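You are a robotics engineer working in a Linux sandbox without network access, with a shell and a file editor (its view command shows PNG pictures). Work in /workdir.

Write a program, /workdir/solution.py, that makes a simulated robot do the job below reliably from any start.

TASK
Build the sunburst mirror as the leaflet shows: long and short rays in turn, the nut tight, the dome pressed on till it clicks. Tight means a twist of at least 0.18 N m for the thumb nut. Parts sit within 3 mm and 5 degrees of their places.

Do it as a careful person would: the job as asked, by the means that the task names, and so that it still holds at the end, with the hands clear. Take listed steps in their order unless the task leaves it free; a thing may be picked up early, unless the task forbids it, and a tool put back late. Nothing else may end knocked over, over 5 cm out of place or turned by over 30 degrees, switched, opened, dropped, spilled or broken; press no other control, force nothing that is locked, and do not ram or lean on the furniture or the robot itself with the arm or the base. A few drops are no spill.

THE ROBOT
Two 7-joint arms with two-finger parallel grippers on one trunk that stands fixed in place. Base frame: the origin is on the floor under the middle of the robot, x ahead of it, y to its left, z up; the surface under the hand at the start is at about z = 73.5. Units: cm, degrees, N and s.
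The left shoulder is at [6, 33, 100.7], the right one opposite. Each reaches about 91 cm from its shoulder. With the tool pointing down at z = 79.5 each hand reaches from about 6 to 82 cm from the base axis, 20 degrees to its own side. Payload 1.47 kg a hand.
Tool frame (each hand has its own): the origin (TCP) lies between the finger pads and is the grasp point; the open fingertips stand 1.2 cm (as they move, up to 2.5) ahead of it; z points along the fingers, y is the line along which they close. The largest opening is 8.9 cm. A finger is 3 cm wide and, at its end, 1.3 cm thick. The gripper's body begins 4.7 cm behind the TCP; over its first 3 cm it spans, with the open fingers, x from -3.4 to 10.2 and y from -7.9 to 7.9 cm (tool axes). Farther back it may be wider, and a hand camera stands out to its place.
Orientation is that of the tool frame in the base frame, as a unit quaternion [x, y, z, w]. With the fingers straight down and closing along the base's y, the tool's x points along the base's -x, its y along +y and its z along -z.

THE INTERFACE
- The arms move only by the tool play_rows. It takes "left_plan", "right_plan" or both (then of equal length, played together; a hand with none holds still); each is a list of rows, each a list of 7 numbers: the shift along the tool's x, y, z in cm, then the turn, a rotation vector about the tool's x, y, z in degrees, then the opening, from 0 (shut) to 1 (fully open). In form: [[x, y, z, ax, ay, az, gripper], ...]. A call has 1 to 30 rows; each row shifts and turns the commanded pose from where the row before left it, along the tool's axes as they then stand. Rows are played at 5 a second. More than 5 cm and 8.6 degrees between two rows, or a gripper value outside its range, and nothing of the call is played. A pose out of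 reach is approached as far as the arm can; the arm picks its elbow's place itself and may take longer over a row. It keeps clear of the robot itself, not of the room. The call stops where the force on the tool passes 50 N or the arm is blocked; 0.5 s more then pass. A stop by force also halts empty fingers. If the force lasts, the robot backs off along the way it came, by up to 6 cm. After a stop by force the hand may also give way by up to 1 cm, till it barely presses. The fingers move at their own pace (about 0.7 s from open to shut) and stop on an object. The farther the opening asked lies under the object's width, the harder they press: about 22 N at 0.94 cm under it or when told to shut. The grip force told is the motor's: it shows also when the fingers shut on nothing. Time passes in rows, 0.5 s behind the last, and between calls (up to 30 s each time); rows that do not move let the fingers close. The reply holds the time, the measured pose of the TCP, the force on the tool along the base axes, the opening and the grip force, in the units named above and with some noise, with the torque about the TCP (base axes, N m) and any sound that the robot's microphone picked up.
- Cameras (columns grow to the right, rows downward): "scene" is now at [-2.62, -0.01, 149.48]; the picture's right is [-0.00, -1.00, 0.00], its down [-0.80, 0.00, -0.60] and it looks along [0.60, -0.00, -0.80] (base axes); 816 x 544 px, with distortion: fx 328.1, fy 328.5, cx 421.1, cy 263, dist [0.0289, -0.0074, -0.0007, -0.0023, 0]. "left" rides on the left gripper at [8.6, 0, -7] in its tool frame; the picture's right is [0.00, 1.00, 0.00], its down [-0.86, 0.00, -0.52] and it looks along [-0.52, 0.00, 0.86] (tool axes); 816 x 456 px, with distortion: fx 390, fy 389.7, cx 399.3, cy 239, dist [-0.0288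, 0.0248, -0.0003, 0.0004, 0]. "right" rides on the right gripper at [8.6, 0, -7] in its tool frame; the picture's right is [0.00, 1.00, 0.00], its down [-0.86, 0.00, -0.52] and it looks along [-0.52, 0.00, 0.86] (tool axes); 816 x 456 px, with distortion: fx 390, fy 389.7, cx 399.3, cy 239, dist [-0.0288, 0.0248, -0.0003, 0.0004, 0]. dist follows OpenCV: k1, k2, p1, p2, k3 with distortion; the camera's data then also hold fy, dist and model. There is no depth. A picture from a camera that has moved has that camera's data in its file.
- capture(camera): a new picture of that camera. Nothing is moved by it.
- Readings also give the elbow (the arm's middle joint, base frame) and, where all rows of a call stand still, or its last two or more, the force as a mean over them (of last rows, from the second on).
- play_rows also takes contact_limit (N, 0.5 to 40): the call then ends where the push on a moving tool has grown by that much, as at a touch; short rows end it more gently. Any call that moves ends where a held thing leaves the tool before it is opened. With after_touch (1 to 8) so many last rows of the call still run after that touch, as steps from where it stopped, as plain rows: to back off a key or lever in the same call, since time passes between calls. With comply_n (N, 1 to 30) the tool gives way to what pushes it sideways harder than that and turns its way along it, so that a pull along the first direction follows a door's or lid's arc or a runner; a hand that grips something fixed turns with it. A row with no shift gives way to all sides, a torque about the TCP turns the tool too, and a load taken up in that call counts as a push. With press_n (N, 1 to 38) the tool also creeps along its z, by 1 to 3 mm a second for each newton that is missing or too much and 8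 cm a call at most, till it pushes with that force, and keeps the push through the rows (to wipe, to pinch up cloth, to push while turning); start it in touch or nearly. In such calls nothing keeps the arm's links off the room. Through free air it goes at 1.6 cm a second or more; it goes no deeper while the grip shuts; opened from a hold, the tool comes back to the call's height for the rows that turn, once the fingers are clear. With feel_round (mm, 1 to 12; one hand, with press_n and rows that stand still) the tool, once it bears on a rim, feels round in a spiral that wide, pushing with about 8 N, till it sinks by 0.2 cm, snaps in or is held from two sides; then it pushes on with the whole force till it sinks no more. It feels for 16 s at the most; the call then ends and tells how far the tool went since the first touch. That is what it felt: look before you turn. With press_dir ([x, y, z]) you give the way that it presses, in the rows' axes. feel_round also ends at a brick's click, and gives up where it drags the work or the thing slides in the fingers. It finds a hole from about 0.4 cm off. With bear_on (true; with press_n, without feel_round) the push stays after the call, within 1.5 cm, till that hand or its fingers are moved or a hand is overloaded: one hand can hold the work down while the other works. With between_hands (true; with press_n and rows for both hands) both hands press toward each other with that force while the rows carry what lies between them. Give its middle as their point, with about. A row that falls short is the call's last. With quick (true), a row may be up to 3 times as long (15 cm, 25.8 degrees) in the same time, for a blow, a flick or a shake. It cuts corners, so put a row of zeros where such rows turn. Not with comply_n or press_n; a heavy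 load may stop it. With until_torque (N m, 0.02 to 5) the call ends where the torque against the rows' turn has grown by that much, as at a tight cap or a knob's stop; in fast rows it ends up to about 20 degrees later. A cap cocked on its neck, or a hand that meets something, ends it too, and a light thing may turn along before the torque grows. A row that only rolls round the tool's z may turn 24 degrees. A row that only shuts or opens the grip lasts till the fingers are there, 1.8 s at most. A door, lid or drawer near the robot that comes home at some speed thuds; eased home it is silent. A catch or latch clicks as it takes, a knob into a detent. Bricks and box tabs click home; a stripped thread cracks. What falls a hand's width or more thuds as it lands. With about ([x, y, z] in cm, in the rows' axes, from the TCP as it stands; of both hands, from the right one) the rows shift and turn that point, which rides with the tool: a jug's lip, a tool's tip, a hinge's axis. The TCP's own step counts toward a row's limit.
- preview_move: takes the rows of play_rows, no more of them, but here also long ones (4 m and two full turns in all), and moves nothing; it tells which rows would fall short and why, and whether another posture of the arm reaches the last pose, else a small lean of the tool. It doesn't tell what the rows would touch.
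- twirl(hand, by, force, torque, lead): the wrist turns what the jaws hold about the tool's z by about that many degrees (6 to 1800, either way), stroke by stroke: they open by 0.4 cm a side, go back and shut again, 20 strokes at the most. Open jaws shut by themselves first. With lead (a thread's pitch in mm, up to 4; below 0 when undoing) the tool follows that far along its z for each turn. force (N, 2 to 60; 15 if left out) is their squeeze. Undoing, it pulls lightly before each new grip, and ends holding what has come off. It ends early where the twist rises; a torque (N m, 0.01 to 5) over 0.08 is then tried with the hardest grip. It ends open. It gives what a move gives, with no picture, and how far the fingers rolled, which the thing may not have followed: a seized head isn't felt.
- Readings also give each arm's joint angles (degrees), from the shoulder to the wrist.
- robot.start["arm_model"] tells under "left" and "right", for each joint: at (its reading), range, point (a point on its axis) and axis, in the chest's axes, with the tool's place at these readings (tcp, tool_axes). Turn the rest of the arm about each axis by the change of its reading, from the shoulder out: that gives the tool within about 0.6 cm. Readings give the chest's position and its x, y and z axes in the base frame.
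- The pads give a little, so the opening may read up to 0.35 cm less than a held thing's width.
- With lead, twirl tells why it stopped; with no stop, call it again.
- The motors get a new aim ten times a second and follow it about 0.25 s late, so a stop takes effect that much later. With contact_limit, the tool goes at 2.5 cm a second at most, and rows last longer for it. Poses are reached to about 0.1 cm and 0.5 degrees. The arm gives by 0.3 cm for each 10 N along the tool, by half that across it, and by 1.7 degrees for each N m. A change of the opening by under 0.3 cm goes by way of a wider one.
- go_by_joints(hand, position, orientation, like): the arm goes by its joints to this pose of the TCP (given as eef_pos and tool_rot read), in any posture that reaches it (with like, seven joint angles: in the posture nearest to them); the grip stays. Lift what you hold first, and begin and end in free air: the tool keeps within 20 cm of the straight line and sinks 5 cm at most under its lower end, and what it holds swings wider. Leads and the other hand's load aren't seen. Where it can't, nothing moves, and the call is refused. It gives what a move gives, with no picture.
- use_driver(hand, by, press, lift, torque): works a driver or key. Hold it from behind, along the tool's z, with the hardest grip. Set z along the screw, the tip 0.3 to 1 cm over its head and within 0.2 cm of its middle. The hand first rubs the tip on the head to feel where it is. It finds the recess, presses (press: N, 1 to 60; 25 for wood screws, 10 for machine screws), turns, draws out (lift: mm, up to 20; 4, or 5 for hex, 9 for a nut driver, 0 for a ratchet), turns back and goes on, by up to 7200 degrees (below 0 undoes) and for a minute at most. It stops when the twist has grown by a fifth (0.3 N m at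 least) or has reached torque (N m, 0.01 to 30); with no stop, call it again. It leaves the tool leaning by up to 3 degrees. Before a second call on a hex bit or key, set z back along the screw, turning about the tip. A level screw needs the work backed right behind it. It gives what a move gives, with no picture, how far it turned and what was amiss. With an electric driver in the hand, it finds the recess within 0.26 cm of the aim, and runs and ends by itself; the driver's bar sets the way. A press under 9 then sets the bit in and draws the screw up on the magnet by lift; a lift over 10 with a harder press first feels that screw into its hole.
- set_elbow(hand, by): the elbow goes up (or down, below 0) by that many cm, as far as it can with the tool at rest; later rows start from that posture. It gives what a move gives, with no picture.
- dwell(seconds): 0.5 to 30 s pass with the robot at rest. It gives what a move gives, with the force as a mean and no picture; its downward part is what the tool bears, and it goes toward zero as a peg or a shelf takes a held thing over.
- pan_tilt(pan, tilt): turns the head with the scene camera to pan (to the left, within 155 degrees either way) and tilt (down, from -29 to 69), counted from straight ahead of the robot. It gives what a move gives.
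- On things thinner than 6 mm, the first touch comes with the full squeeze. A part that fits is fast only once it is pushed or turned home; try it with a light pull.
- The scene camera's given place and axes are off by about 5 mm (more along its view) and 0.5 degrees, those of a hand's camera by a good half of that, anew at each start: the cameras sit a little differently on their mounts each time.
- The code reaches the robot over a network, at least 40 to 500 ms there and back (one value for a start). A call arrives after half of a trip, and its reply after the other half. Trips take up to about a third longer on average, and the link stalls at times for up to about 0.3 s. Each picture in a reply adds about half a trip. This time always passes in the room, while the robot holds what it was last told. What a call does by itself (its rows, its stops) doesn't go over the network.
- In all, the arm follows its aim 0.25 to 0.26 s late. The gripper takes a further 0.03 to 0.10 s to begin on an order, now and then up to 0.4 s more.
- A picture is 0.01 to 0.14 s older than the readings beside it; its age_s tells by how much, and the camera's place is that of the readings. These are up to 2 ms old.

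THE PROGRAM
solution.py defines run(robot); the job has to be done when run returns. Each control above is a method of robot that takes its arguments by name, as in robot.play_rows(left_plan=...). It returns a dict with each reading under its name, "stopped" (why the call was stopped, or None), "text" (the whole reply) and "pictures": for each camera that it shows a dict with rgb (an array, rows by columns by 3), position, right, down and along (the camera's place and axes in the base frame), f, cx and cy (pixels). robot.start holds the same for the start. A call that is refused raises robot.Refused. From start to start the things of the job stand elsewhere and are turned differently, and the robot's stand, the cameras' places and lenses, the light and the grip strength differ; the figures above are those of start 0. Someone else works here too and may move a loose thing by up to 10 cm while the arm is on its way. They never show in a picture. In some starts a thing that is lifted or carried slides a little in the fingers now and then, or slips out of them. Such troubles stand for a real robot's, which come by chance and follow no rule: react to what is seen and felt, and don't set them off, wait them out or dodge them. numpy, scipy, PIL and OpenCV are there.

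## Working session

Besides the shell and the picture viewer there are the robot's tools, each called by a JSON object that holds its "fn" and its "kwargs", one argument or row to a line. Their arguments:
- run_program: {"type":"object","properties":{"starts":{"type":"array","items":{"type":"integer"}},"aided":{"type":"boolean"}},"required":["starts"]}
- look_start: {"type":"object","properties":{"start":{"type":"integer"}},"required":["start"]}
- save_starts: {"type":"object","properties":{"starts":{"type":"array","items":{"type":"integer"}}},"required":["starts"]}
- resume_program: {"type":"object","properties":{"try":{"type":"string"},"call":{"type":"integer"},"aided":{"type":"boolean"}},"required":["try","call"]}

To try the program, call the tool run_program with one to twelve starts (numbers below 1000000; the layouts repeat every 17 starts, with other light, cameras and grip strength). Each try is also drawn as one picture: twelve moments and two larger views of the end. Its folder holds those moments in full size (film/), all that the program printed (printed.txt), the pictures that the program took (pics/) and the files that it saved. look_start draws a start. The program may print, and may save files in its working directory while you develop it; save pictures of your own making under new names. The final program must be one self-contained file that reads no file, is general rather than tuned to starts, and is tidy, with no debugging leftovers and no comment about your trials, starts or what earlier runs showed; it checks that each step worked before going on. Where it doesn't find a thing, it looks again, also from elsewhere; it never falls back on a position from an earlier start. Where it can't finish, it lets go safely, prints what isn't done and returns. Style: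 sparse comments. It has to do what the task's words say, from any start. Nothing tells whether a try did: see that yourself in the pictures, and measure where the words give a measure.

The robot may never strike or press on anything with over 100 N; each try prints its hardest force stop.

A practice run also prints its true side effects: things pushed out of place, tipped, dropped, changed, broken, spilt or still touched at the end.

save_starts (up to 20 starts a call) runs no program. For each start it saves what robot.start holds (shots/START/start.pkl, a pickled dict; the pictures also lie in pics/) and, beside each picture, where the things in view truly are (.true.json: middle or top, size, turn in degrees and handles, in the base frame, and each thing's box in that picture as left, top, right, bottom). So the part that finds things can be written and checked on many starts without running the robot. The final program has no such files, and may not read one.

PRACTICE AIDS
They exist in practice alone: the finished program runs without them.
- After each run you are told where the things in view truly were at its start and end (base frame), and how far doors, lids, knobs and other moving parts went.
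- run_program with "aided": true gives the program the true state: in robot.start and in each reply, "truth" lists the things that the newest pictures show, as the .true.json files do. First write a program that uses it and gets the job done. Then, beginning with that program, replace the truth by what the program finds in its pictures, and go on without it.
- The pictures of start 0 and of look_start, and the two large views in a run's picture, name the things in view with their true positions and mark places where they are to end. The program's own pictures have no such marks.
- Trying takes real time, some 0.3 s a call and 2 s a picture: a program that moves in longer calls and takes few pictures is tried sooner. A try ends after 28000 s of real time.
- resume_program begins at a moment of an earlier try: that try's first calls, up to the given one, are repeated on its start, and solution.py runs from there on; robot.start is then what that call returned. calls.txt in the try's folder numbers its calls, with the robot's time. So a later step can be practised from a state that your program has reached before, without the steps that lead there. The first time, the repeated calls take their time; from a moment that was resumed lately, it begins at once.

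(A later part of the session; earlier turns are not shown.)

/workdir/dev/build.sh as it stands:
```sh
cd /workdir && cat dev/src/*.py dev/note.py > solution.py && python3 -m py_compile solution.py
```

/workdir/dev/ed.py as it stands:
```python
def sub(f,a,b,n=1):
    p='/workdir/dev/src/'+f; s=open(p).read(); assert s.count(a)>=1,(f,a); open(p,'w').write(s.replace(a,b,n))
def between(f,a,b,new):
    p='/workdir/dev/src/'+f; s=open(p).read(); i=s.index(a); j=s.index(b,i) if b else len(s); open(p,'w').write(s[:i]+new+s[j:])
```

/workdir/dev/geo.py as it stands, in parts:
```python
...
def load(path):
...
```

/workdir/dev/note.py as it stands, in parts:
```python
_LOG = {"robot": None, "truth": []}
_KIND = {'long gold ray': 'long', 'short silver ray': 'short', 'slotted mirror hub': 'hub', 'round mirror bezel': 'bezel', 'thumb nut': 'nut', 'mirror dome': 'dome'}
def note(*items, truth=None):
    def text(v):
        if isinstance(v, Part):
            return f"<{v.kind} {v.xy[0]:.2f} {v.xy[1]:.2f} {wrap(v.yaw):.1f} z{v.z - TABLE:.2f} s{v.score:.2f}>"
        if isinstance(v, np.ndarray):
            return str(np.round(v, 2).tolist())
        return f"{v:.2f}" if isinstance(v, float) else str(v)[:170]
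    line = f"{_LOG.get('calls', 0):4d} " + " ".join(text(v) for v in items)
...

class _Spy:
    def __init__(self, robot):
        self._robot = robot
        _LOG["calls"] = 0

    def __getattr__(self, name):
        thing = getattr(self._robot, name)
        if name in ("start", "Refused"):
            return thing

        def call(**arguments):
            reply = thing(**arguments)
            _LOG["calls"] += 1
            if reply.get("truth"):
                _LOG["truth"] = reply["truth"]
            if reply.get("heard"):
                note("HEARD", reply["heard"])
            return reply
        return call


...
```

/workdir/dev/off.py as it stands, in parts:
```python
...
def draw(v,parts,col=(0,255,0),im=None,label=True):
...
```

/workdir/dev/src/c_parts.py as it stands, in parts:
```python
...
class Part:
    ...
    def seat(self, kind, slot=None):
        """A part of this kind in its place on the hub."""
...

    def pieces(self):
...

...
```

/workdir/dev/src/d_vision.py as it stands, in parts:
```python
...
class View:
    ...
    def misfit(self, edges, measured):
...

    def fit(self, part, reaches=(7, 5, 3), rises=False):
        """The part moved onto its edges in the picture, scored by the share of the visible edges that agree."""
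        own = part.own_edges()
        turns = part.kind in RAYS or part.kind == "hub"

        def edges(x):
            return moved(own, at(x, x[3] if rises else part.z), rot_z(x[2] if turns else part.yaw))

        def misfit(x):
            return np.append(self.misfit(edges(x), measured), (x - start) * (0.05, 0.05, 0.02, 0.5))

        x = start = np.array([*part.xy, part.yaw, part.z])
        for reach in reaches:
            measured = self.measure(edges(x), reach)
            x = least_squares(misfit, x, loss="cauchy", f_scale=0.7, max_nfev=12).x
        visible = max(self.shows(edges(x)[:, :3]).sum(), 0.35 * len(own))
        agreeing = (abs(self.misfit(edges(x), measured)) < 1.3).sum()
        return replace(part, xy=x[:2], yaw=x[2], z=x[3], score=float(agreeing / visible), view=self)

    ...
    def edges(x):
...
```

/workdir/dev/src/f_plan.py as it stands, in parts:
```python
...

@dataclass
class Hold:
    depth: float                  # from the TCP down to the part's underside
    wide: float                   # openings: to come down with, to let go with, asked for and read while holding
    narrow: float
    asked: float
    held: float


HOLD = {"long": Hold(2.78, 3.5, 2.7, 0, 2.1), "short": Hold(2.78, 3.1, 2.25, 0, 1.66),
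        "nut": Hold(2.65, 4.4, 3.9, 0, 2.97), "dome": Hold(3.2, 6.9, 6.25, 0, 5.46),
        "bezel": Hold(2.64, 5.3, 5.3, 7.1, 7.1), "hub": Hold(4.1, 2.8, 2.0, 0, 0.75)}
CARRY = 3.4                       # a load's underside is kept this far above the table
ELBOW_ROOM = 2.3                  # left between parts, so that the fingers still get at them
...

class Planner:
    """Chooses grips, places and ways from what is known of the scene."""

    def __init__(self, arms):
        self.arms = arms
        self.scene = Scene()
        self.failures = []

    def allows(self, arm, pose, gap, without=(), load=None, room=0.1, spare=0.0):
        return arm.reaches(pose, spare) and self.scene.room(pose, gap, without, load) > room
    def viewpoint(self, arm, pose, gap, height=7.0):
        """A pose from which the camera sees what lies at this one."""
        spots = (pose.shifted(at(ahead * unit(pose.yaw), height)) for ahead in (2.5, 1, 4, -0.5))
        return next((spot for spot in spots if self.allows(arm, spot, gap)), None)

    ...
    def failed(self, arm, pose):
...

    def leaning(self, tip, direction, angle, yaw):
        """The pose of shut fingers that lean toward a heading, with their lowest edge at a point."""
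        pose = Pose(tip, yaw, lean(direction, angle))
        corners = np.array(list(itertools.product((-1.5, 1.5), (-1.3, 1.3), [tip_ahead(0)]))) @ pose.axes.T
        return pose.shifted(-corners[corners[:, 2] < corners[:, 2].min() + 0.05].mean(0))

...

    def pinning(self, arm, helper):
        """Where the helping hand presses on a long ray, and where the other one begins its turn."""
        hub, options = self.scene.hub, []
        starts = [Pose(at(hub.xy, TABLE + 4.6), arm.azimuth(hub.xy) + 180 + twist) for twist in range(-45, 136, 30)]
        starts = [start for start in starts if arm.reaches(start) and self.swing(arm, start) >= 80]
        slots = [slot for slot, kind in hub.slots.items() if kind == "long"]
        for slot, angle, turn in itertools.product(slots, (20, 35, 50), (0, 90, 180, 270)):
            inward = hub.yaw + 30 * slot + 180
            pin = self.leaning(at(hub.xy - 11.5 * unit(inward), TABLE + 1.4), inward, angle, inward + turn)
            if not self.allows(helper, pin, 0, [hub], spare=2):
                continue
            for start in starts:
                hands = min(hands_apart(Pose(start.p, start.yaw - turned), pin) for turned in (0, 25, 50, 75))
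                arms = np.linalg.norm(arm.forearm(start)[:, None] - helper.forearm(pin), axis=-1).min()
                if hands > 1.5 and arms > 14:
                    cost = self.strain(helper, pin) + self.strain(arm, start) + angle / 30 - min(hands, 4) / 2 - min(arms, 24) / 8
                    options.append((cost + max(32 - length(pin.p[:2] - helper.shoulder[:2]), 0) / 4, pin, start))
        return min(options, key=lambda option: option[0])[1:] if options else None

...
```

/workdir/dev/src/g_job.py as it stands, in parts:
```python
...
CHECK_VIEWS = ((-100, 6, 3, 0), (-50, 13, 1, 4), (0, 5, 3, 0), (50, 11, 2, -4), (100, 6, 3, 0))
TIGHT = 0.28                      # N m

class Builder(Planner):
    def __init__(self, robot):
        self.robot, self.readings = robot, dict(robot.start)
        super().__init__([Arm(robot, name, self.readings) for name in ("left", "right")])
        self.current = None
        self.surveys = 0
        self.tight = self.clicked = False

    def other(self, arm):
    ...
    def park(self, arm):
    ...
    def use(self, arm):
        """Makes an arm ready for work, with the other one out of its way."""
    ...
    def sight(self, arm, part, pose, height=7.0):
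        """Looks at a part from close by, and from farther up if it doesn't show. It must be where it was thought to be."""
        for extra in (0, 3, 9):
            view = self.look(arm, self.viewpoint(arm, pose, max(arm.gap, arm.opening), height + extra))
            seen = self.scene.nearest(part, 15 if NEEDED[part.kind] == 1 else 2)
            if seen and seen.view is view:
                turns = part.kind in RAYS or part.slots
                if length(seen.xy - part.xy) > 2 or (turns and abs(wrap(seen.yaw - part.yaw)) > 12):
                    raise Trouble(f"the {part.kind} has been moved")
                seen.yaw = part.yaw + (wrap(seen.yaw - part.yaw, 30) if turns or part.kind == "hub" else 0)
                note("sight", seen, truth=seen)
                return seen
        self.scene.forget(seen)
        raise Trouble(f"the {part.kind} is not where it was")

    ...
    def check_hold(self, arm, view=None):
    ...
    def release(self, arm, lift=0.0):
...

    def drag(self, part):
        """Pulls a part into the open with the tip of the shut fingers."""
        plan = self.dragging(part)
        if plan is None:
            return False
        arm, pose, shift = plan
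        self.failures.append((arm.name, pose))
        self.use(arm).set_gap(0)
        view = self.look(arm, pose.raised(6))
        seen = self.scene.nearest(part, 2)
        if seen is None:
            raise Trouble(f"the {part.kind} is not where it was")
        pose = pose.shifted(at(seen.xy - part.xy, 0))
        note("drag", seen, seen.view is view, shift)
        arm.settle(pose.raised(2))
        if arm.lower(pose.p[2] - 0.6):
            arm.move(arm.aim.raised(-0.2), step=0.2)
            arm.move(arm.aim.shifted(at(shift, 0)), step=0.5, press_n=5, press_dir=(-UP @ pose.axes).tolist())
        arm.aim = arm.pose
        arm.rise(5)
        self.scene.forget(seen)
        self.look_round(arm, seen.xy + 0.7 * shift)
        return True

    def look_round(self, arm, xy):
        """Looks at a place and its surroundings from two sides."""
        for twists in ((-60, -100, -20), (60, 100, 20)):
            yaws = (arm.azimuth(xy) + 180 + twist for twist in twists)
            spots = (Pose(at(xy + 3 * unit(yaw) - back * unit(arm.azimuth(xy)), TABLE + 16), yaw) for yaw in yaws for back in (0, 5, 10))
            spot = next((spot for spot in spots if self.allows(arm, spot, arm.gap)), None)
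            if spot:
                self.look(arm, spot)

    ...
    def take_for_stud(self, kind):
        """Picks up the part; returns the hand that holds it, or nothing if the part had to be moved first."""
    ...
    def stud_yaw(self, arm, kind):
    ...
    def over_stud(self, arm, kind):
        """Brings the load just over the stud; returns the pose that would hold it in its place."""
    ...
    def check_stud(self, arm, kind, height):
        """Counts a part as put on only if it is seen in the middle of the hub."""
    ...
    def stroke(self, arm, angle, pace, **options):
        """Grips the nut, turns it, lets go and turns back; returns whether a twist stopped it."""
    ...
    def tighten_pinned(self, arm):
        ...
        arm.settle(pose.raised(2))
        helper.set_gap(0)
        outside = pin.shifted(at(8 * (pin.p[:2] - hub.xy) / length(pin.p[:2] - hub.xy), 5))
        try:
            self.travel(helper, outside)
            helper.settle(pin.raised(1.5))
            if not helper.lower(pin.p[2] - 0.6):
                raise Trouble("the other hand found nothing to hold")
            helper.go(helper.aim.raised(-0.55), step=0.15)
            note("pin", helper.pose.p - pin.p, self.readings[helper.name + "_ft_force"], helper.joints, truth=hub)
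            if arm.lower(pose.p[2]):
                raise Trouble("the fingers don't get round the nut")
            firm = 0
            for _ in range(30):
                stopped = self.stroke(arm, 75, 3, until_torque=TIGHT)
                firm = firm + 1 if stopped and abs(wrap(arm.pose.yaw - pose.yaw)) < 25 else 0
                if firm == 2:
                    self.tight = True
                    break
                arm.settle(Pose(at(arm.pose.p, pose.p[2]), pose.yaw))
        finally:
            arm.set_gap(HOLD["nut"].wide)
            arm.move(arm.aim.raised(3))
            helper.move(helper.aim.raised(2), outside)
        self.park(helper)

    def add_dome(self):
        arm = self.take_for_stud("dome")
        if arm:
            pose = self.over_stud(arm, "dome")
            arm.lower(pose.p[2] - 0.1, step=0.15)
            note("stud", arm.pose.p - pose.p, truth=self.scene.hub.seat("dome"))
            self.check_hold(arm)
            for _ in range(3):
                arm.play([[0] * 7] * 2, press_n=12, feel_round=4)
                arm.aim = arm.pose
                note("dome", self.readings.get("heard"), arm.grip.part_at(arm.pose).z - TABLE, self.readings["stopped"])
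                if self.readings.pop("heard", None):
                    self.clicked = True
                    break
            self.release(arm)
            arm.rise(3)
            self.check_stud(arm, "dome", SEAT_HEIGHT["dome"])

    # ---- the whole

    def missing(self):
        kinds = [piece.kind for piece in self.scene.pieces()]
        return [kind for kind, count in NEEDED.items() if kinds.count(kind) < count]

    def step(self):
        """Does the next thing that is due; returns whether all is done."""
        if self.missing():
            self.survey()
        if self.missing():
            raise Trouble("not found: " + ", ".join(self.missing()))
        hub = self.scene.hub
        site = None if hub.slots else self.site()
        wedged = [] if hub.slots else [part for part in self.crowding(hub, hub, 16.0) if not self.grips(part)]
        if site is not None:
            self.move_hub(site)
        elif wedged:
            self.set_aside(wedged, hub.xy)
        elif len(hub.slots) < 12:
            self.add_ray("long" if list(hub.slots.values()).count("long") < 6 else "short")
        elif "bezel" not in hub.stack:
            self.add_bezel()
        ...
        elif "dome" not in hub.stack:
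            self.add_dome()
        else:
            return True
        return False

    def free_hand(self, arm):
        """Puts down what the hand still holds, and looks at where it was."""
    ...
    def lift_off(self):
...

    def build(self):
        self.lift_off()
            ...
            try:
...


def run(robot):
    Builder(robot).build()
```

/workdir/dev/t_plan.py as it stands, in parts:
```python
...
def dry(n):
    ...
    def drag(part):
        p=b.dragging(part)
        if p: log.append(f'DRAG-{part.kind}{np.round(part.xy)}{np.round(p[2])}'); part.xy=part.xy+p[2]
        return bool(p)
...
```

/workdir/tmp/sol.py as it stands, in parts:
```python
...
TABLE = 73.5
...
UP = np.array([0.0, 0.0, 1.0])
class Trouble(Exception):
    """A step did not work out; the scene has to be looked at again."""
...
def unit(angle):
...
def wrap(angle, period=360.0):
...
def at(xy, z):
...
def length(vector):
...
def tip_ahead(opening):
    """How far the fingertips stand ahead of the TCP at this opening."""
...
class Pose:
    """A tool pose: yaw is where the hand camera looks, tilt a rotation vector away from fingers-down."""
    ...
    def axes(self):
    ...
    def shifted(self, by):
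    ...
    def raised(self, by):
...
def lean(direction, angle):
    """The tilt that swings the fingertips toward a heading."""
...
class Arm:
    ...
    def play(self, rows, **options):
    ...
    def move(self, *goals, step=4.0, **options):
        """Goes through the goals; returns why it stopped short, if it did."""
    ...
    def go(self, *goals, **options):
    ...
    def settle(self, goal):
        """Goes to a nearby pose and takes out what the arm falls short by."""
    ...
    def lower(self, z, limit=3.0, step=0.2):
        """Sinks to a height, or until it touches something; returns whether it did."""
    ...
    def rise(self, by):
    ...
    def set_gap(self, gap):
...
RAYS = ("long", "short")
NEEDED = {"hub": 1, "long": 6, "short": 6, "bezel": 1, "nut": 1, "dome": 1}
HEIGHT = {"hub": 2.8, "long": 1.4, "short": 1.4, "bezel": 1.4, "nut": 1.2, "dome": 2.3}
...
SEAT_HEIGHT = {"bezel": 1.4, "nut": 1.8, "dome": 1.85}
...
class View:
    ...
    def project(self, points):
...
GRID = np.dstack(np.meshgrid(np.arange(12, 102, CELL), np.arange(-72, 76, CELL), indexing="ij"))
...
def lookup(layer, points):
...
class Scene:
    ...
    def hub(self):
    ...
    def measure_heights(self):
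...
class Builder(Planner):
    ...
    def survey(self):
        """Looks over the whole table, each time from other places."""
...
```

```bash
cd /workdir/dev && cat > e1.py <<'EOF'
from ed import *
sub('d_vision.py','agreeing = (abs(self.misfit(edges(x), measured)) < 1.3).sum()','agreeing = (abs(self.misfit(edges(x), measured)) < (2.0 if part.slots else 1.3)).sum()')
sub('f_plan.py','spots = (pose.shifted(at(ahead * unit(pose.yaw), height)) for ahead in (2.5, 1, 4, -0.5))','spots = (pose.shifted(-pose.axes @ (ahead, 0, height)) for ahead in (2.5, 1, 4, -0.5))')
between('f_plan.py','    def leaning(','    def pinning(','''    def leaning(self, tip, direction, angle, yaw, gap=0.0):
        """The pose of fingers that lean toward a heading, with the middle of their lowest edge at a point."""
        pose = Pose(tip, yaw, lean(direction, angle))
        corners = np.array(list(itertools.product((-1.5, 1.5), (-1.3, 1.3), [tip_ahead(gap)]))) @ pose.axes.T
        return pose.shifted(-corners[corners[:, 2] < corners[:, 2].min() + 0.05].mean(0))

    def catches(self, arm, part):
        """Leaning fingers reach farther, and under overhangs: they pinch the part, hook behind it or press on its top."""
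        hold, azimuth = HOLD[part.kind], arm.azimuth(part.xy)
        middle = part.xy + {"long": 0.3, "short": -0.9}.get(part.kind, 0) * unit(part.yaw)
        for angle in (15, 25, 40):
            def pose(xy, z, gap):
                return self.leaning(at(xy, part.z + z), direction, angle, direction + 180, gap)

            for direction in part.yaw + np.array([0, 180]) if part.kind in RAYS else azimuth + np.arange(-60, 61, 20):
                place = pose(part.xy - 0.4 * unit(direction), hold.depth - tip_ahead(hold.held), hold.held)
                yield Catch(arm, place, hold.wide, hold.asked, range(0, 360, 20), 0)
            for direction in part.yaw + np.array([90, -90]) if part.kind in RAYS else ():
                behind, gap = 1.6 + 1.1 * np.tan(np.radians(angle)), 2.5 if part.kind == "long" else 1.0
                yield Catch(arm, pose(middle + behind * unit(direction), 0.35, gap), gap, gap, direction + np.arange(156, 205, 12), 0.5)
                yield Catch(arm, pose(middle + 0.5 * unit(direction), 1.4, 0), 0, 0, direction + np.arange(120, 241, 30), 12)

    def dragging(self, part):
        """The catch and the shift that bring a part to where it can be taken."""
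        scene = self.scene
        free = np.min([scene.inside - 1.5, scene.from_things] + [other.distance(GRID) for other in scene.pieces([part])], 0)
        rim = part.rim()
        least = min(lookup(free, rim).min() - 0.3, 0.5)

        def lack(shift):
            xy = part.xy + shift
            return (max(min(length(xy - arm.shoulder[:2]) for arm in self.arms) - 66, 0) + max(14 - lookup(scene.from_tall, xy), 0) / 2
                    + max(ELBOW_ROOM + 0.5 - lookup(free, rim + shift).min(), 0))

        options = []
        for catch in (catch for arm in self.arms for catch in self.catches(arm, part)):
            arm, pose, gap = catch.arm, catch.pose, catch.gap
            if (self.failed(arm, pose) > 1 or not all(self.allows(arm, pose.raised(up), gap, [part], spare=0.5) for up in (0, 2.5))
                    or not self.viewpoint(arm, pose, max(gap, 4.0))):
                continue
            for course in catch.courses:
                for distance in range(1, 17):
                    shift = distance * unit(course)
                    if lookup(free, rim + shift).min() < least or not self.allows(arm, pose.shifted(at(shift, 0)), gap, [part]):
                        break
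                    if distance >= 3:
                        cost = catch.cost + length(pose.tilt) / 40 + 2 * self.failed(arm, pose) + 0.5 * (arm is not self.current)
                        options.append((cost + lack(shift) + distance / 10, catch, shift))
        return min(options, key=lambda option: option[0])[1:] if options else None

''')
sub('f_plan.py','''class Planner:''','''@dataclass
class Catch:
    """A way to drag a part: the opening before and during the drag, and the headings it works for."""
    arm: Arm
    pose: Pose
    gap: float
    asked: float
    courses: object
    cost: float


class Planner:''')
sub('f_plan.py','''        self.failures = []
''','''        self.failures = []
        self.current = None
''')
sub('g_job.py','''        self.current = None
        self.surveys''','''        self.surveys''')
sub('f_plan.py','''        slots = [slot for slot, kind in hub.slots.items() if kind == "long"]
''','''        slots = [slot for slot, kind in hub.slots.items()
                 if kind == "long" and abs(wrap(hub.yaw + 30 * slot + 180 - helper.azimuth(hub.xy))) < 75]
''')
between('g_job.py','    def drag(','    def look_round(','''    def drag(self, part):
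        """Slides a part over the table into the open; returns whether there was a way to."""
        plan = self.dragging(part)
        if plan is None:
            return False
        catch, shift = plan
        arm = self.use(catch.arm)
        self.failures.append((arm.name, catch.pose))
        arm.set_gap(max(catch.gap, 4.0))
        seen = self.sight(arm, part, catch.pose)
        pose = catch.pose.shifted(at(seen.xy - part.xy, 0))
        note("drag", seen, length(pose.tilt), catch.gap, catch.asked, shift)
        arm.gap = catch.gap
        arm.settle(pose.raised(2.5))
        arm.lower(pose.p[2] - 0.3 * (catch.gap == 0), 4.0, 0.3)
        if arm.pose.p[2] > pose.p[2] + 0.4:
            raise Trouble(f"the fingers met something above the {part.kind}")
        arm.set_gap(catch.asked)
        pressing = {} if catch.gap else {"press_n": 5, "press_dir": (-UP @ pose.axes).tolist()}
        arm.move(arm.aim.shifted(at(shift, 0)), step=0.5, **pressing or {"contact_limit": 12})
        note("dragged", arm.pose.p - pose.p, arm.opening, self.readings["stopped"], truth=replace(seen, xy=seen.xy + shift))
        arm.aim = arm.pose
        arm.set_gap(catch.gap)
        arm.go(arm.aim.shifted(at(-0.3 * shift / length(shift) * (catch.gap == catch.asked), 0.2)), arm.aim.raised(4), step=2.0)
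        seen.xy = seen.xy + (arm.pose.p - pose.p)[:2] * (catch.gap > 0)
        self.look_round(arm, seen.xy)
        return True

''')
between('g_job.py','                turns = part.kind in RAYS or part.slots\n','                note("sight"','''                turned = wrap(seen.yaw - part.yaw, 360 if part.kind in RAYS or part.slots else 30)
                if length(seen.xy - part.xy) > 2 or (abs(turned) > 12 and (part.kind in RAYS or 0 < len(part.slots) < 12)):
                    raise Trouble(f"the {part.kind} has been moved")
                seen.yaw = part.yaw + turned * (part.kind in RAYS or part.kind == "hub")
''')
between('g_job.py','            helper.go(helper.aim.raised(-0.55), step=0.15)','        finally:','''            if arm.lower(pose.p[2]):
                raise Trouble("the fingers don't get round the nut")
            for _ in range(6):
                helper.play([[0] * 7] * 2, press_n=10, bear_on=True, press_dir=(-UP @ pin.axes).tolist())
                note("pin", helper.pose.p - pin.p, self.readings[helper.name + "_ft_force"], helper.joints, truth=hub)
                stopped = self.stroke(arm, 75, 3, until_torque=TIGHT)
                note("pin after", helper.pose.p - pin.p, self.readings[helper.name + "_ft_force"], truth=hub)
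                if stopped and abs(wrap(arm.pose.yaw - pose.yaw)) < 15:
                    self.tight = True
                    break
                arm.settle(Pose(at(arm.pose.p, pose.p[2]), pose.yaw))
''')
sub('g_job.py','''            helper.move(helper.aim.raised(2), outside)
        self.park(helper)
''','''            helper.aim = helper.pose
            helper.move(helper.aim.raised(2), outside)
        self.park(helper)
        if not self.tight:
            raise Trouble("the nut doesn't come tight")
        self.failures.pop()
''')
sub('g_job.py','TIGHT = 0.28 ','TIGHT = 0.27 ')
s=open('t_plan.py').read()
s=s.replace("log.append(f'DRAG-{part.kind}{np.round(part.xy)}{np.round(p[2])}'); part.xy=part.xy+p[2]","log.append(f'DRAG-{part.kind}{np.round(part.xy)}{np.round(p[1])}{p[0].arm.name[0]}{length(p[0].pose.tilt):.0f}c{p[0].cost}'); part.xy=part.xy+p[1]")
open('t_plan.py','w').write(s)
EOF
python3 e1.py && sh build.sh && (timeout 550 python3 t_plan.py 1 2 3 4 6 0 5 7 > ../tmp/p1.txt & timeout 550 python3 t_plan.py 8 9 10 13 15 16 11 12 14 > ../tmp/p2.txt; wait; cat ../tmp/p1.txt ../tmp/p2.txt)
```

```text
1 5s [55.4   4.65] [54.  3.] put-long put-hub L L L l L DRAG-long[82. 16.][-5.  0.]l40c0.5 DRAG-long[77. 16.][-7.  6.]l25c0 l L R R r r r bezell nutr pin 99/50 domer
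2 5s [50.19  0.8 ] [50.19  0.8 ] R r R l l put-short l L R R R R DRAG-short[ 63. -30.][-6.  0.]r40c0 r bezell nutr pin -24/50 domer
3 8s [66.51 16.01] [55.5  0. ] put-long put-hub L l l put-short L put-nut DRAG-long[80. 44.][-10.   0.]l15c0 L DRAG-long[80. 28.][-8.  0.]l15c0 l L l R R r r bezell nutr pin 110/50 domer
4 16s [65.31 10.77] [57.  0.] put-short put-short put-hub DRAG-short[71. -0.][-6. -5.]l15c0 L L L l put-nut l put-short l R R r R r DRAG-short[78. 14.][-8.  5.]l15c0.5 l DRAG-bezel[77. 50.][-7.  0.]l15c0 bezell nutr pin -45/50 domer
6 5s [62.35 -2.13] [55.5  0. ] put-hub r l L l l put-short l L r R r r DRAG-short[ 70. -19.][-5.  0.]r25c0 r bezell nutr pin -40/50 domer
0 7s [54.98  1.83] [51.  6.] put-short put-long put-hub L l L l put-short L put-nut L L L l L R r bezell nutr pin -76/50 domer
5 5s [55.72  5.19] [45.   7.5] put-long put-long (high 30) put-hub L l (high 30) l L put-short l put-short l l L L l r R bezell nutr pin -54/50 domer
7 7s [44.13 19.8 ] [42. 15.] put-hub L L put-short l put-short L put-short l put-dome put-long r R r R l L r bezell nutr pin 103/50 domer
8 7s [43.7   2.67] [43.7   2.67] L l L L r put-short put-short l L L l r r DRAG-short[ 57. -38.][-6.  0.]r25c0 r bezell nutl pin 93/50 domer
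9 10s [59.5 19.4] [54.  3.] put-short put-dome put-hub L l L l put-short put-nut put-short DRAG-long[78. 17.][-8.  4.]l15c0.5 L DRAG-long[84. 40.][-13.   1.]l40c0.5 l L R R R r L bezell nutr pin -77/50 domer
10 7s [54.92  0.93] [52.5  3. ] put-hub l L l L l put-nut DRAG-long[76. 11.][-8.  3.]l25c0 put-long put-long R r R R r r r bezell nutr pin -30/50 domer
13 6s [58.17  3.63] [54.  3.] put-hub DRAG-long[69. 12.][-6. -3.]l40c12 L L l l put-short L put-short put-dome L L l L r put-short r put-short r bezell nutr pin -78/50 domer
15 4s [55.81  1.7 ] [55.81  1.7 ] L l L l put-short l put-short l l L R r r DRAG-short[ 69. -32.][-8. -3.]r40c0 r bezell nutr pin -32/50 domer
16 9s [52.07  9.37] [49.5  7.5] put-long put-hub DRAG-short[67. -9.][-8.  8.]l40c12 DRAG-long[70.  5.][-4.  0.]l25c0 L l L put-short l put-nut R put-short l L l L R r r bezell nutr pin -59/50 domer
11 4s [42.46  7.79] [42.46  7.79] L l L L l put-short L L L L r R r bezell nutr pin -30/50 domel
12 4s [50.54  9.69] [50.54  9.69] R R L l put-short L put-short put-short L L l L L R r bezell nutr pin 106/50 domer
14 6s [36.79  9.78] [39.  10.5] put-short put-hub L l L l L put-short put-nut put-long R R R r R r r bezell nutr pin 38/50 domer
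```

```bash
cd /workdir/dev && cat t_scene.py | head -50; python3 - <<'EOF'
from t_scene import *
ims=[]
for n,xy in ((13,(69,12)),(16,(67,-9))):
    sc=pickle.load(open(f'../tmp/scene{n}.pkl','rb')); sc.measure_heights()
    p=min(sc.parts,key=lambda p:length(p.xy-xy)); print(p.kind,p.xy,p.yaw, lookup(sc.from_things,p.rim()).min())
    vs=survey(n); v=min((v for v in vs if v.arm), key=lambda v:length(v.project(at(p.xy,TABLE))-(408,200)))
    ims.append(draw(v,[p]))
cv2.imwrite('../tmp/a.png',np.vstack(ims))
EOF
```

```text
from off import *
def mapimg(sc,extra=()):
    h=sc.height; im=cv2.applyColorMap(np.clip(h*8.5,0,255).astype(np.uint8),cv2.COLORMAP_JET); im[h==0]=230; im[sc.inside<0]=120
    im=cv2.resize(im,None,fx=2,fy=2,interpolation=0)
    for p in list(sc.pieces())+list(extra):
        cv2.fillPoly(im,[np.round((p.outline()-GRID[0,0])*4)[:,::-1].astype(np.int32)],{'long':(0,170,220),'short':(150,150,150),'hub':(0,0,0),'bezel':(0,200,0),'nut':(0,0,255),'dome':(255,0,255)}[p.kind])
    return im[::-1,::-1].copy()
if __name__=='__main__':
  for s in map(int,sys.argv[1:]):
    T=true_parts(s); t0=time.time(); sc=Scene(); sc.observe(*survey(s))
    miss=[(t.kind,t.xy) for t in T if not sc.nearest(t,1.5)]
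    extra=[(p.kind,p.xy,round(p.score,2)) for p in sc.parts if not any(t.kind==p.kind and length(t.xy-p.xy)<1.5 for t in T)]
    print(s,round(time.time()-t0),'miss',miss,'extra',extra,flush=True)
    im=mapimg(sc); cv2.putText(im,str(s),(5,20),0,.7,(255,255,255),2); cv2.imwrite(f'../tmp/map{s}.png',im)
    for p in sc.parts: p.view=None
    pickle.dump(sc,open(f'../tmp/scene{s}.pkl','wb'))
long [69.12 11.54] 264.38477857382424 2.23606797749979
short [67.39 -8.68] 285.88974441822734 2.5495097567963922
```

View /workdir/tmp/a.png

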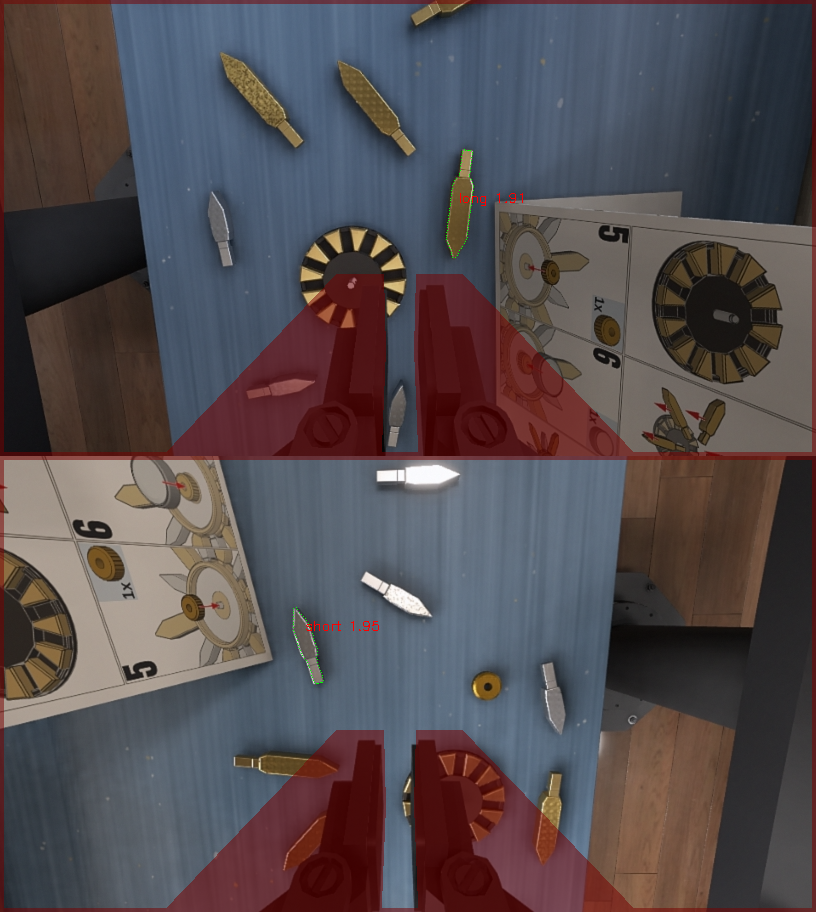

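```bash
cd /workdir && sh dev/build.sh && cat dev/x2.py >> solution.py
```

```text
(no output)
```

{"fn": "resume_program", "kwargs": {
  "try": "019_start1",
  "call": 502,
  "aided": true
}}

```text
start 1: the program ran to its end; ended at 1630 s after 255 calls; force stops 0; side effects: none; picture: runs/023_start1/film.png
truly, at the start (base frame, cm): slotted mirror hub middle [55.1, 4.8, 74.9], turned -101.0 degrees; long gold ray middle [66.0, 1.9, 74.2], turned 98.0 degrees; short silver ray middle [58.1, -21.5, 74.2], turned 58.0 degrees; long gold ray middle [49.0, 23.5, 74.2], turned -85.0 degrees; short silver ray middle [48.3, -30.4, 74.2], turned 129.0 degrees; long gold ray middle [56.2, 35.1, 74.2], turned -4.0 degrees; short silver ray middle [62.6, -45.0, 74.2], turned 127.0 degrees; long gold ray middle [81.8, 16.2, 74.2], turned 109.0 degrees; short silver ray middle [72.6, 10.6, 74.2], turned 67.0 degrees; long gold ray middle [62.8, 20.1, 74.2], turned -178.0 degrees; short silver ray middle [56.5, -36.1, 74.2], turned 98.0 degrees; long gold ray middle [70.6, 33.1, 74.2], turned 178.0 degrees; short silver ray middle [67.4, -11.9, 74.2], turned -124.0 degrees; round mirror bezel middle [51.6, 44.5, 74.2], turned -166.0 degrees; thumb nut middle [45.7, -43.3, 74.1], turned -23.0 degrees; mirror dome middle [67.1, -29.1, 74.6], turned 20.0 degrees
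truly, at the end (base frame, cm): slotted mirror hub middle [54.0, 3.0, 74.9], turned -102.0 degrees; long gold ray middle [45.9, 0.2, 74.2], turned -160.0 degrees; short silver ray middle [56.1, -3.7, 74.2], turned -72.0 degrees; long gold ray middle [47.5, 8.6, 74.2], turned 140.0 degrees; short silver ray middle [49.3, -2.2, 74.2], turned -132.0 degrees; long gold ray middle [62.0, 5.8, 74.2], turned 20.0 degrees; short silver ray middle [60.8, 1.6, 74.2], turned -11.0 degrees; long gold ray middle [60.3, -2.7, 74.2], turned -42.0 degrees; short silver ray middle [51.7, 9.6, 74.2], turned 109.0 degrees; long gold ray middle [55.6, 11.4, 74.2], turned 80.0 degrees; short silver ray middle [47.1, 4.4, 74.2], turned 169.0 degrees; long gold ray middle [52.2, -5.4, 74.2], turned -102.0 degrees; short silver ray middle [58.5, 8.2, 74.2], turned 50.0 degrees; round mirror bezel middle [53.9, 3.0, 75.6], turned 146.0 degrees; mirror dome middle [54.0, 3.0, 76.6], turned 57.0 degrees; black mirror tile middle [47.8, -49.8, 74.2], turned 80.0 degrees
```

```bash
cd /workdir; cut -c1-220 runs/023_start1/log.txt | grep -v -E "gauge|washer"; cat runs/023_start1/printed.txt
```

```text
   6 inject <hub 54.00 3.00 -101.0 z0.00 s0.00> {10: 'long', 1: 'short', 8: 'long', 11: 'short', 4: 'long', 3: 'short', 7: 'short', 6: 'long', 9: 'short', 0: 'long'} []
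  38 survey [('dome', 1.47)] 6
  41 sight <long 83.32 31.60 92.6 z0.00 s1.55> | true [-0.02, -0.03] z 74.2 yaw 92.0
  41 drag <long 83.32 31.60 92.6 z0.00 s1.55> 25.00 2.50 2.50 [-11.79, 2.24]
  48 dragged [-11.81, 2.29, 0.04] 2.48 None | true [0.67, -1.36] z 74.2 yaw 92.0
  57 sight <long 72.18 32.41 92.2 z0.00 s1.39> | true [0.02, 0.06] z 74.2 yaw 92.0
  61 grasp left <long 72.18 32.41 92.2 z0.00 s1.39> 180 3.50 2.13 [-0.02, -0.12, 0.09]
  64 sight <hub 53.93 3.10 -100.7 z0.00 s1.67> | true [0.07, -0.1] z 74.9 yaw -101.0
  71   stir 0.12 0.03
  71 insert 2 [0.24, -0.05, 0.03] | true [0.13, -0.25] z 74.2 yaw -41.0
  75 touch 0.02
  77 sight <hub 54.01 2.96 -100.7 z0.00 s1.76> | true [-0.01, -0.06] z 74.9 yaw -101.0
  77 seat <long 60.44 -2.54 -40.5 z0.00 s0.78> [0.09, 0.03] 0.17 | true [-0.04, -0.07] z 74.2 yaw -41.0
  82 sight <short 65.96 -15.31 -97.0 z0.00 s1.71> | true [-0.03, -0.01] z 74.2 yaw -97.0
  88 grasp right <short 65.96 -15.31 -97.0 z0.00 s1.71> 180 3.10 1.67 [0.06, 0.07, -0.12]
  91 sight <hub 54.00 2.94 -100.7 z0.00 s1.78> | true [0.0, -0.04] z 74.9 yaw -101.0
  98   stir 0.12 0.04
  98 insert 5 [0.09, 0.22, 0.04] | true [-0.04, 0.2] z 74.2 yaw 50.0
 102 touch -0.00
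 104 sight <hub 53.95 3.06 -100.4 z0.00 s1.81> | true [0.05, 0.04] z 74.9 yaw -100.0
 104 seat <short 59.41 9.57 50.0 z0.00 s0.97> [0.13, 0.06] 0.33 | true [0.01, -0.08] z 74.2 yaw 50.0
 109 sight <bezel 51.59 44.48 0.0 z0.00 s1.61> | true [0.01, 0.02] z 74.2 yaw -166.0
 114 grasp left <bezel 51.59 44.48 0.0 z0.00 s1.61> 195 5.30 7.09 [0.0, -0.07, -0.01]
 118 sight <hub 54.00 3.08 -100.7 z0.00 s1.68> | true [-0.0, 0.02] z 74.9 yaw -100.0
 123 stud [-0.04, 0.08, -0.21] | true [-0.0, 0.02] z 75.6 yaw 148.0
 128 sight <hub 53.94 3.18 -100.2 z0.00 s1.81> | true [0.06, -0.08] z 74.9 yaw -100.0
 128 stacked <bezel 53.94 3.18 -100.2 z1.40 s0.68> [0.0, 0.0] z 1.47 | true [-0.04, 0.02] z 75.6 yaw 148.0
 133 sight <nut 45.65 -43.30 0.0 z0.00 s1.82> | true [0.05, 0.0] z 74.1 yaw -23.0
 139 grasp right <nut 45.65 -43.30 0.0 z0.00 s1.82> 165 4.40 2.95 [-0.0, 0.08, -0.1]
 143 sight <hub 53.92 3.13 -100.8 z0.00 s1.72> | true [0.08, -0.03] z 74.9 yaw -100.0
 148 stud [0.02, -0.04, 0.73] | true [-0.02, -0.03] z 76.7 yaw 129.0
 149 stroke None [53.97, 3.09, 78.54] -0.11 [0.02, -0.04, -0.02] 4.37 | true [0.08, 0.07] z 76.6 yaw -64.0
 153 sight <hub 53.98 3.22 -100.9 z0.00 s1.70> | true [0.02, -0.02] z 74.9 yaw -101.0
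 153 stacked <nut 54.04 3.18 -100.9 z2.45 s0.98> [0.07, -0.04] z 2.30 | true [-0.04, 0.02] z 76.6 yaw -64.0
 156 sight <hub 53.99 3.24 -101.2 z0.00 s1.71> | true [0.01, -0.04] z 74.9 yaw -101.0
 159 stroke None [54.05, 3.2, 78.15] 0.24 [-0.02, -0.03, -0.02] 4.39 | true [0.11, 0.06] z 76.5 yaw 108.0
 162 stroke None [54.05, 3.23, 78.11] -0.12 [0.02, -0.03, -0.02] 4.39 | true [0.11, -0.04] z 76.5 yaw -85.0
 166 stroke None [54.09, 3.2, 78.14] 0.01 [-0.01, 0.02, -0.01] 4.42 | true [0.11, 0.06] z 76.4 yaw 81.0
 169 stroke None [54.05, 3.21, 78.12] 0.13 [0.03, -0.02, 0.0] 4.41 | true [0.11, -0.04] z 76.3 yaw -108.0
 172 stroke None [54.08, 3.2, 78.05] -0.12 [-0.01, 0.0, 0.01] 4.41 | true [0.11, -0.04] z 76.3 yaw 57.0
 176 stroke None [54.04, 3.2, 78.01] 0.12 [-0.05, 0.0, 0.01] 4.44 | true [0.11, 0.06] z 76.2 yaw -133.0
 179 stroke None [54.13, 3.2, 78.2] -0.38 [0.01, -0.01, 0.03] 4.43 | true [0.21, 0.06] z 76.1 yaw 36.0
 184 stroke None [54.13, 3.28, 78.08] 0.40 [-0.02, -0.02, -0.01] 4.43 | true [0.21, 0.06] z 76.1 yaw -156.0
 190 stroke None [54.17, 3.23, 78.0] -0.38 [0.01, 0.01, -0.04] 4.35 | true [0.21, 0.06] z 76.0 yaw 14.0
 194 stroke None [54.16, 3.29, 78.07] 0.16 [-0.01, 0.01, 0.0] 4.40 | true [0.21, 0.06] z 75.9 yaw -179.0
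 200 stroke stopped in row 6 (right hand): the torque grew by the amount asked; the commanded pose is now the measured one [54.23, 3.39, 78.06] -60.32 [0.0, 0.07, -0.05] 2.89 | true [0.21, 0.06] z 75.9 yaw 122.0
 204 sight <hub 54.13 3.30 -100.5 z0.00 s1.77> | true [0.07, 0.0] z 74.9 yaw -101.0
 217 pin [-0.0, -0.2, -0.01] [-4.7, 1.9, 12.6] [-11.2, 38.2, 15.5, 107.5, 50.1, 57.2, 44.6] | true [0.07, 0.0] z 74.9 yaw -101.0
 218 stroke stopped in row 15 (right hand): the torque grew by the amount asked; the commanded pose is now the measured one [54.14, 3.29, 78.13] -35.41 [0.02, 0.02, -0.14] 2.87 | true [0.07, 0.0] z 75.9 yaw 92.0
 219 pin after [0.11, -0.28, -0.01] [-1.8, 0.7, 11.0] | true [0.07, 0.0] z 74.9 yaw -102.0
 224 pin [0.11, -0.28, -0.01] [-1.9, 0.4, 10.1] [-11.2, 38.3, 15.6, 107.4, 50.2, 57.1, 44.6] | true [0.07, 0.0] z 74.9 yaw -102.0
 225 stroke stopped in row 6 (right hand): the torque grew by the amount asked; the commanded pose is now the measured one [54.07, 3.26, 78.03] -6.75 [0.03, -0.01, -0.24] 2.90 | true [0.07, -0.1] z 75.9 yaw 90.0
 226 pin after [0.11, -0.33, -0.01] [-0.7, 0.3, 10.7] | true [0.07, -0.1] z 74.9 yaw -102.0
 234 sight <dome 67.11 -29.03 0.0 z0.00 s1.66> | true [-0.01, -0.07] z 74.6 yaw 20.0
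 240 grasp right <dome 67.11 -29.03 0.0 z0.00 s1.66> 180 6.90 5.50 [-0.16, -0.09, 0.07]
 243 sight <hub 54.07 3.27 -101.5 z0.00 s1.73> | true [0.13, -0.07] z 74.9 yaw -102.0
 248 stud [-0.09, 0.06, 1.02] | true [-0.07, 0.03] z 77.5 yaw 57.0
 249 HEARD snap
 249 dome snap 1.91 stopped in row 2 (right hand): it sank and bears again, or is held from two sides; the commanded pose is now the measured one
 253 sight <hub 53.88 3.04 -101.3 z0.00 s1.74> | true [0.12, -0.04] z 74.9 yaw -102.0
 253 stacked <dome 53.96 3.01 -101.3 z1.85 s0.66> [0.07, -0.03] z 1.84 | true [0.04, -0.01] z 76.6 yaw 57.0
```

View /workdir/runs/023_start1/film.png

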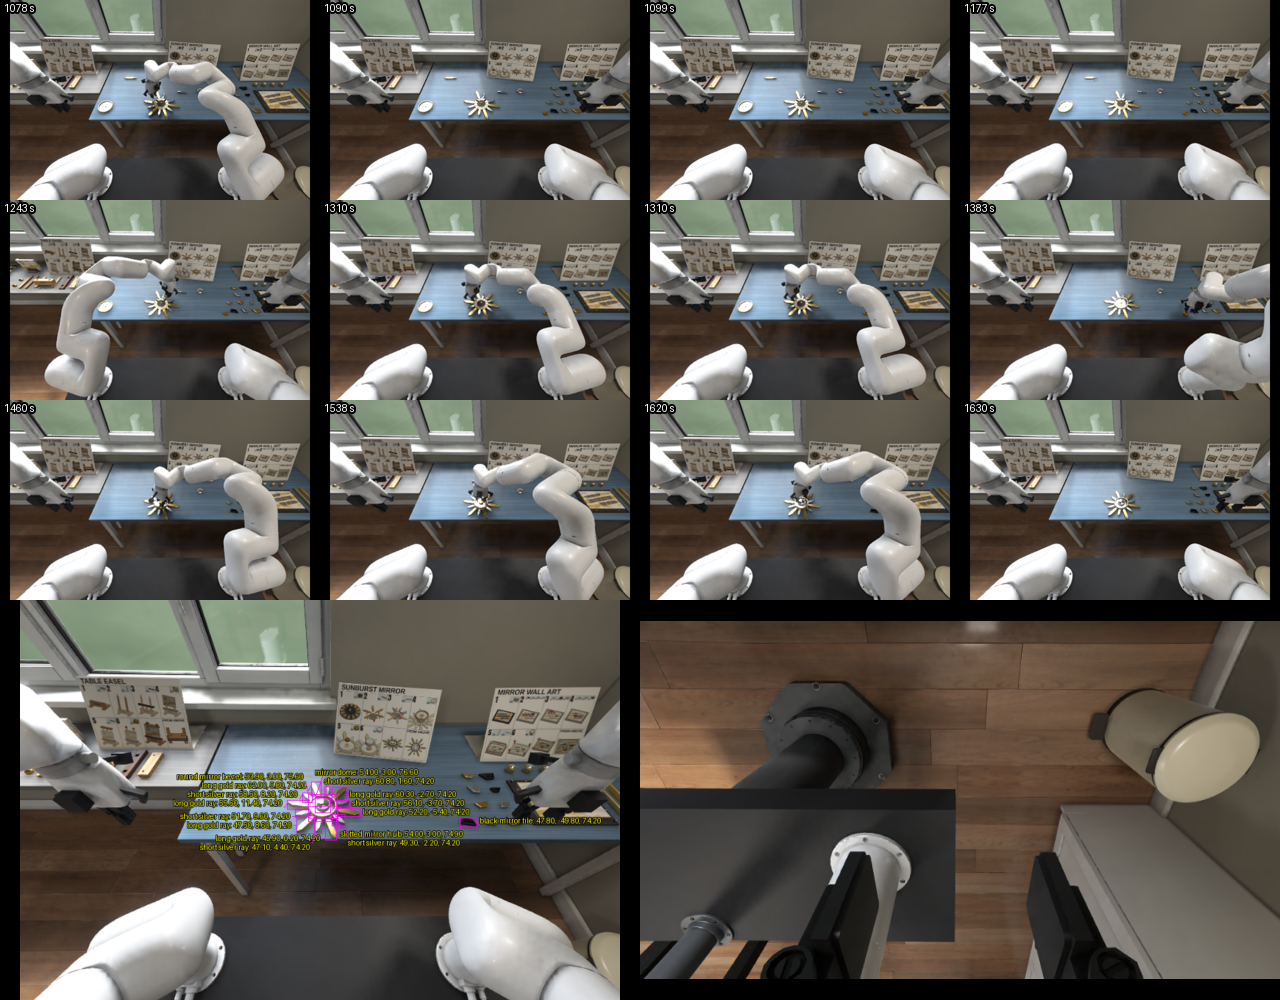

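```bash
cd /workdir/dev && cat > e2.py <<'EOF'
from ed import *
between('g_job.py','    def build(self):','def run(robot)','''    def undone(self):
        """The steps that are still to do."""
        built = [piece.kind for piece in self.scene.hub_model.pieces()]
        steps = [f"{kind} ray" if kind in RAYS else kind for kind, count in NEEDED.items() for _ in range(count - built.count(kind))]
        return steps + ["tightening the nut"] * (not self.tight) + ["the dome's click"] * (not self.clicked)

    def build(self):
        self.lift_off()
        fewest, setbacks, tries, troubled = np.inf, 0, 0, False
        while self.undone() and setbacks < 6 and tries < 25:
            try:
                if self.current and (troubled or self.current.grip):
                    troubled = False
                    self.free_hand(self.current)
                self.step()
            except Trouble as trouble:
                note("TROUBLE", trouble, self.readings["clock"], around(self.current))
                print(trouble)
                setbacks, troubled = setbacks + 1, True
            tries += 1
            if len(self.undone()) < fewest:
                fewest, setbacks, tries = len(self.undone()), 0, 0
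        for arm in self.arms:
            self.park(arm)
        if self.undone():
            print("Not done:", ", ".join(self.undone()))


''')
sub('g_job.py','"""Does the next thing that is due; returns whether all is done."""','"""Does the next thing that is due."""')
sub('g_job.py','''            self.add_dome()
        else:
            return True
        return False
''','''            self.add_dome()
        else:
            self.press_dome()
''')
between('g_job.py','    def add_dome(self):','    # ---- the whole','''    def press_till_click(self, arm, **options):
        self.readings.pop("heard", None)
        arm.play([[0] * 7] * 3, **options)
        arm.aim = arm.pose
        self.clicked = any(sound in str(self.readings.get("heard")) for sound in ("snap", "click"))
        note("dome", self.readings.get("heard"), arm.pose.p[2] - TABLE, self.readings["stopped"])

    def add_dome(self):
        arm = self.take_for_stud("dome")
        if arm:
            pose = self.over_stud(arm, "dome")
            arm.lower(pose.p[2] - 0.1, step=0.15)
            note("stud", arm.pose.p - pose.p, truth=self.scene.hub.seat("dome"))
            self.check_hold(arm)
            for force in (12, 16, 20):
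                if not self.clicked:
                    self.press_till_click(arm, press_n=force, feel_round=4)
            self.release(arm)
            arm.rise(3)
            self.check_stud(arm, "dome", SEAT_HEIGHT["dome"])

    def press_dome(self):
        """Presses the dome home from above."""
        arm, hub = self.use(self.current), self.scene.hub
        arm.set_gap(4.0)
        top = TABLE + SEAT_HEIGHT["dome"] + HEIGHT["dome"] + tip_ahead(0)
        pose = Pose(at(hub.xy, top), self.stud_yaw(arm, "dome"))
        pose = Pose(at(self.sight(arm, hub, pose).xy, top), pose.yaw)
        arm.gap = 0
        arm.settle(pose.raised(2))
        arm.lower(top - 0.3)
        self.press_till_click(arm, press_n=30)
        self.clicked = self.clicked or abs(arm.pose.p[2] - top) < 0.2
        arm.rise(3)
        if not self.clicked:
            self.scene.hub.stack.pop()
            raise Trouble("the dome doesn't click")

''')
s=open('note.py').read()
s=s.replace("class _Spy:",'''def around(arm):
    if arm is None: return ""
    p = arm.pose.p
    return f"{arm.name} {np.round(p, 1).tolist()} o{arm.opening} " + ";".join(f"{_KIND.get(t['name'])}{t['centre']}{t['yaw']}" for t in _LOG["truth"] if length(np.array(t["centre"][:2]) - p[:2]) < 6 or t["centre"][2] > 74.35 and _KIND.get(t["name"]) in RAYS).replace(" ", "")


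class _Spy:''').replace("str(v)[:170]","str(v)[:260]")
open('note.py','w').write(s)
EOF
python3 e2.py && sh build.sh
```

```text
(no output)
```

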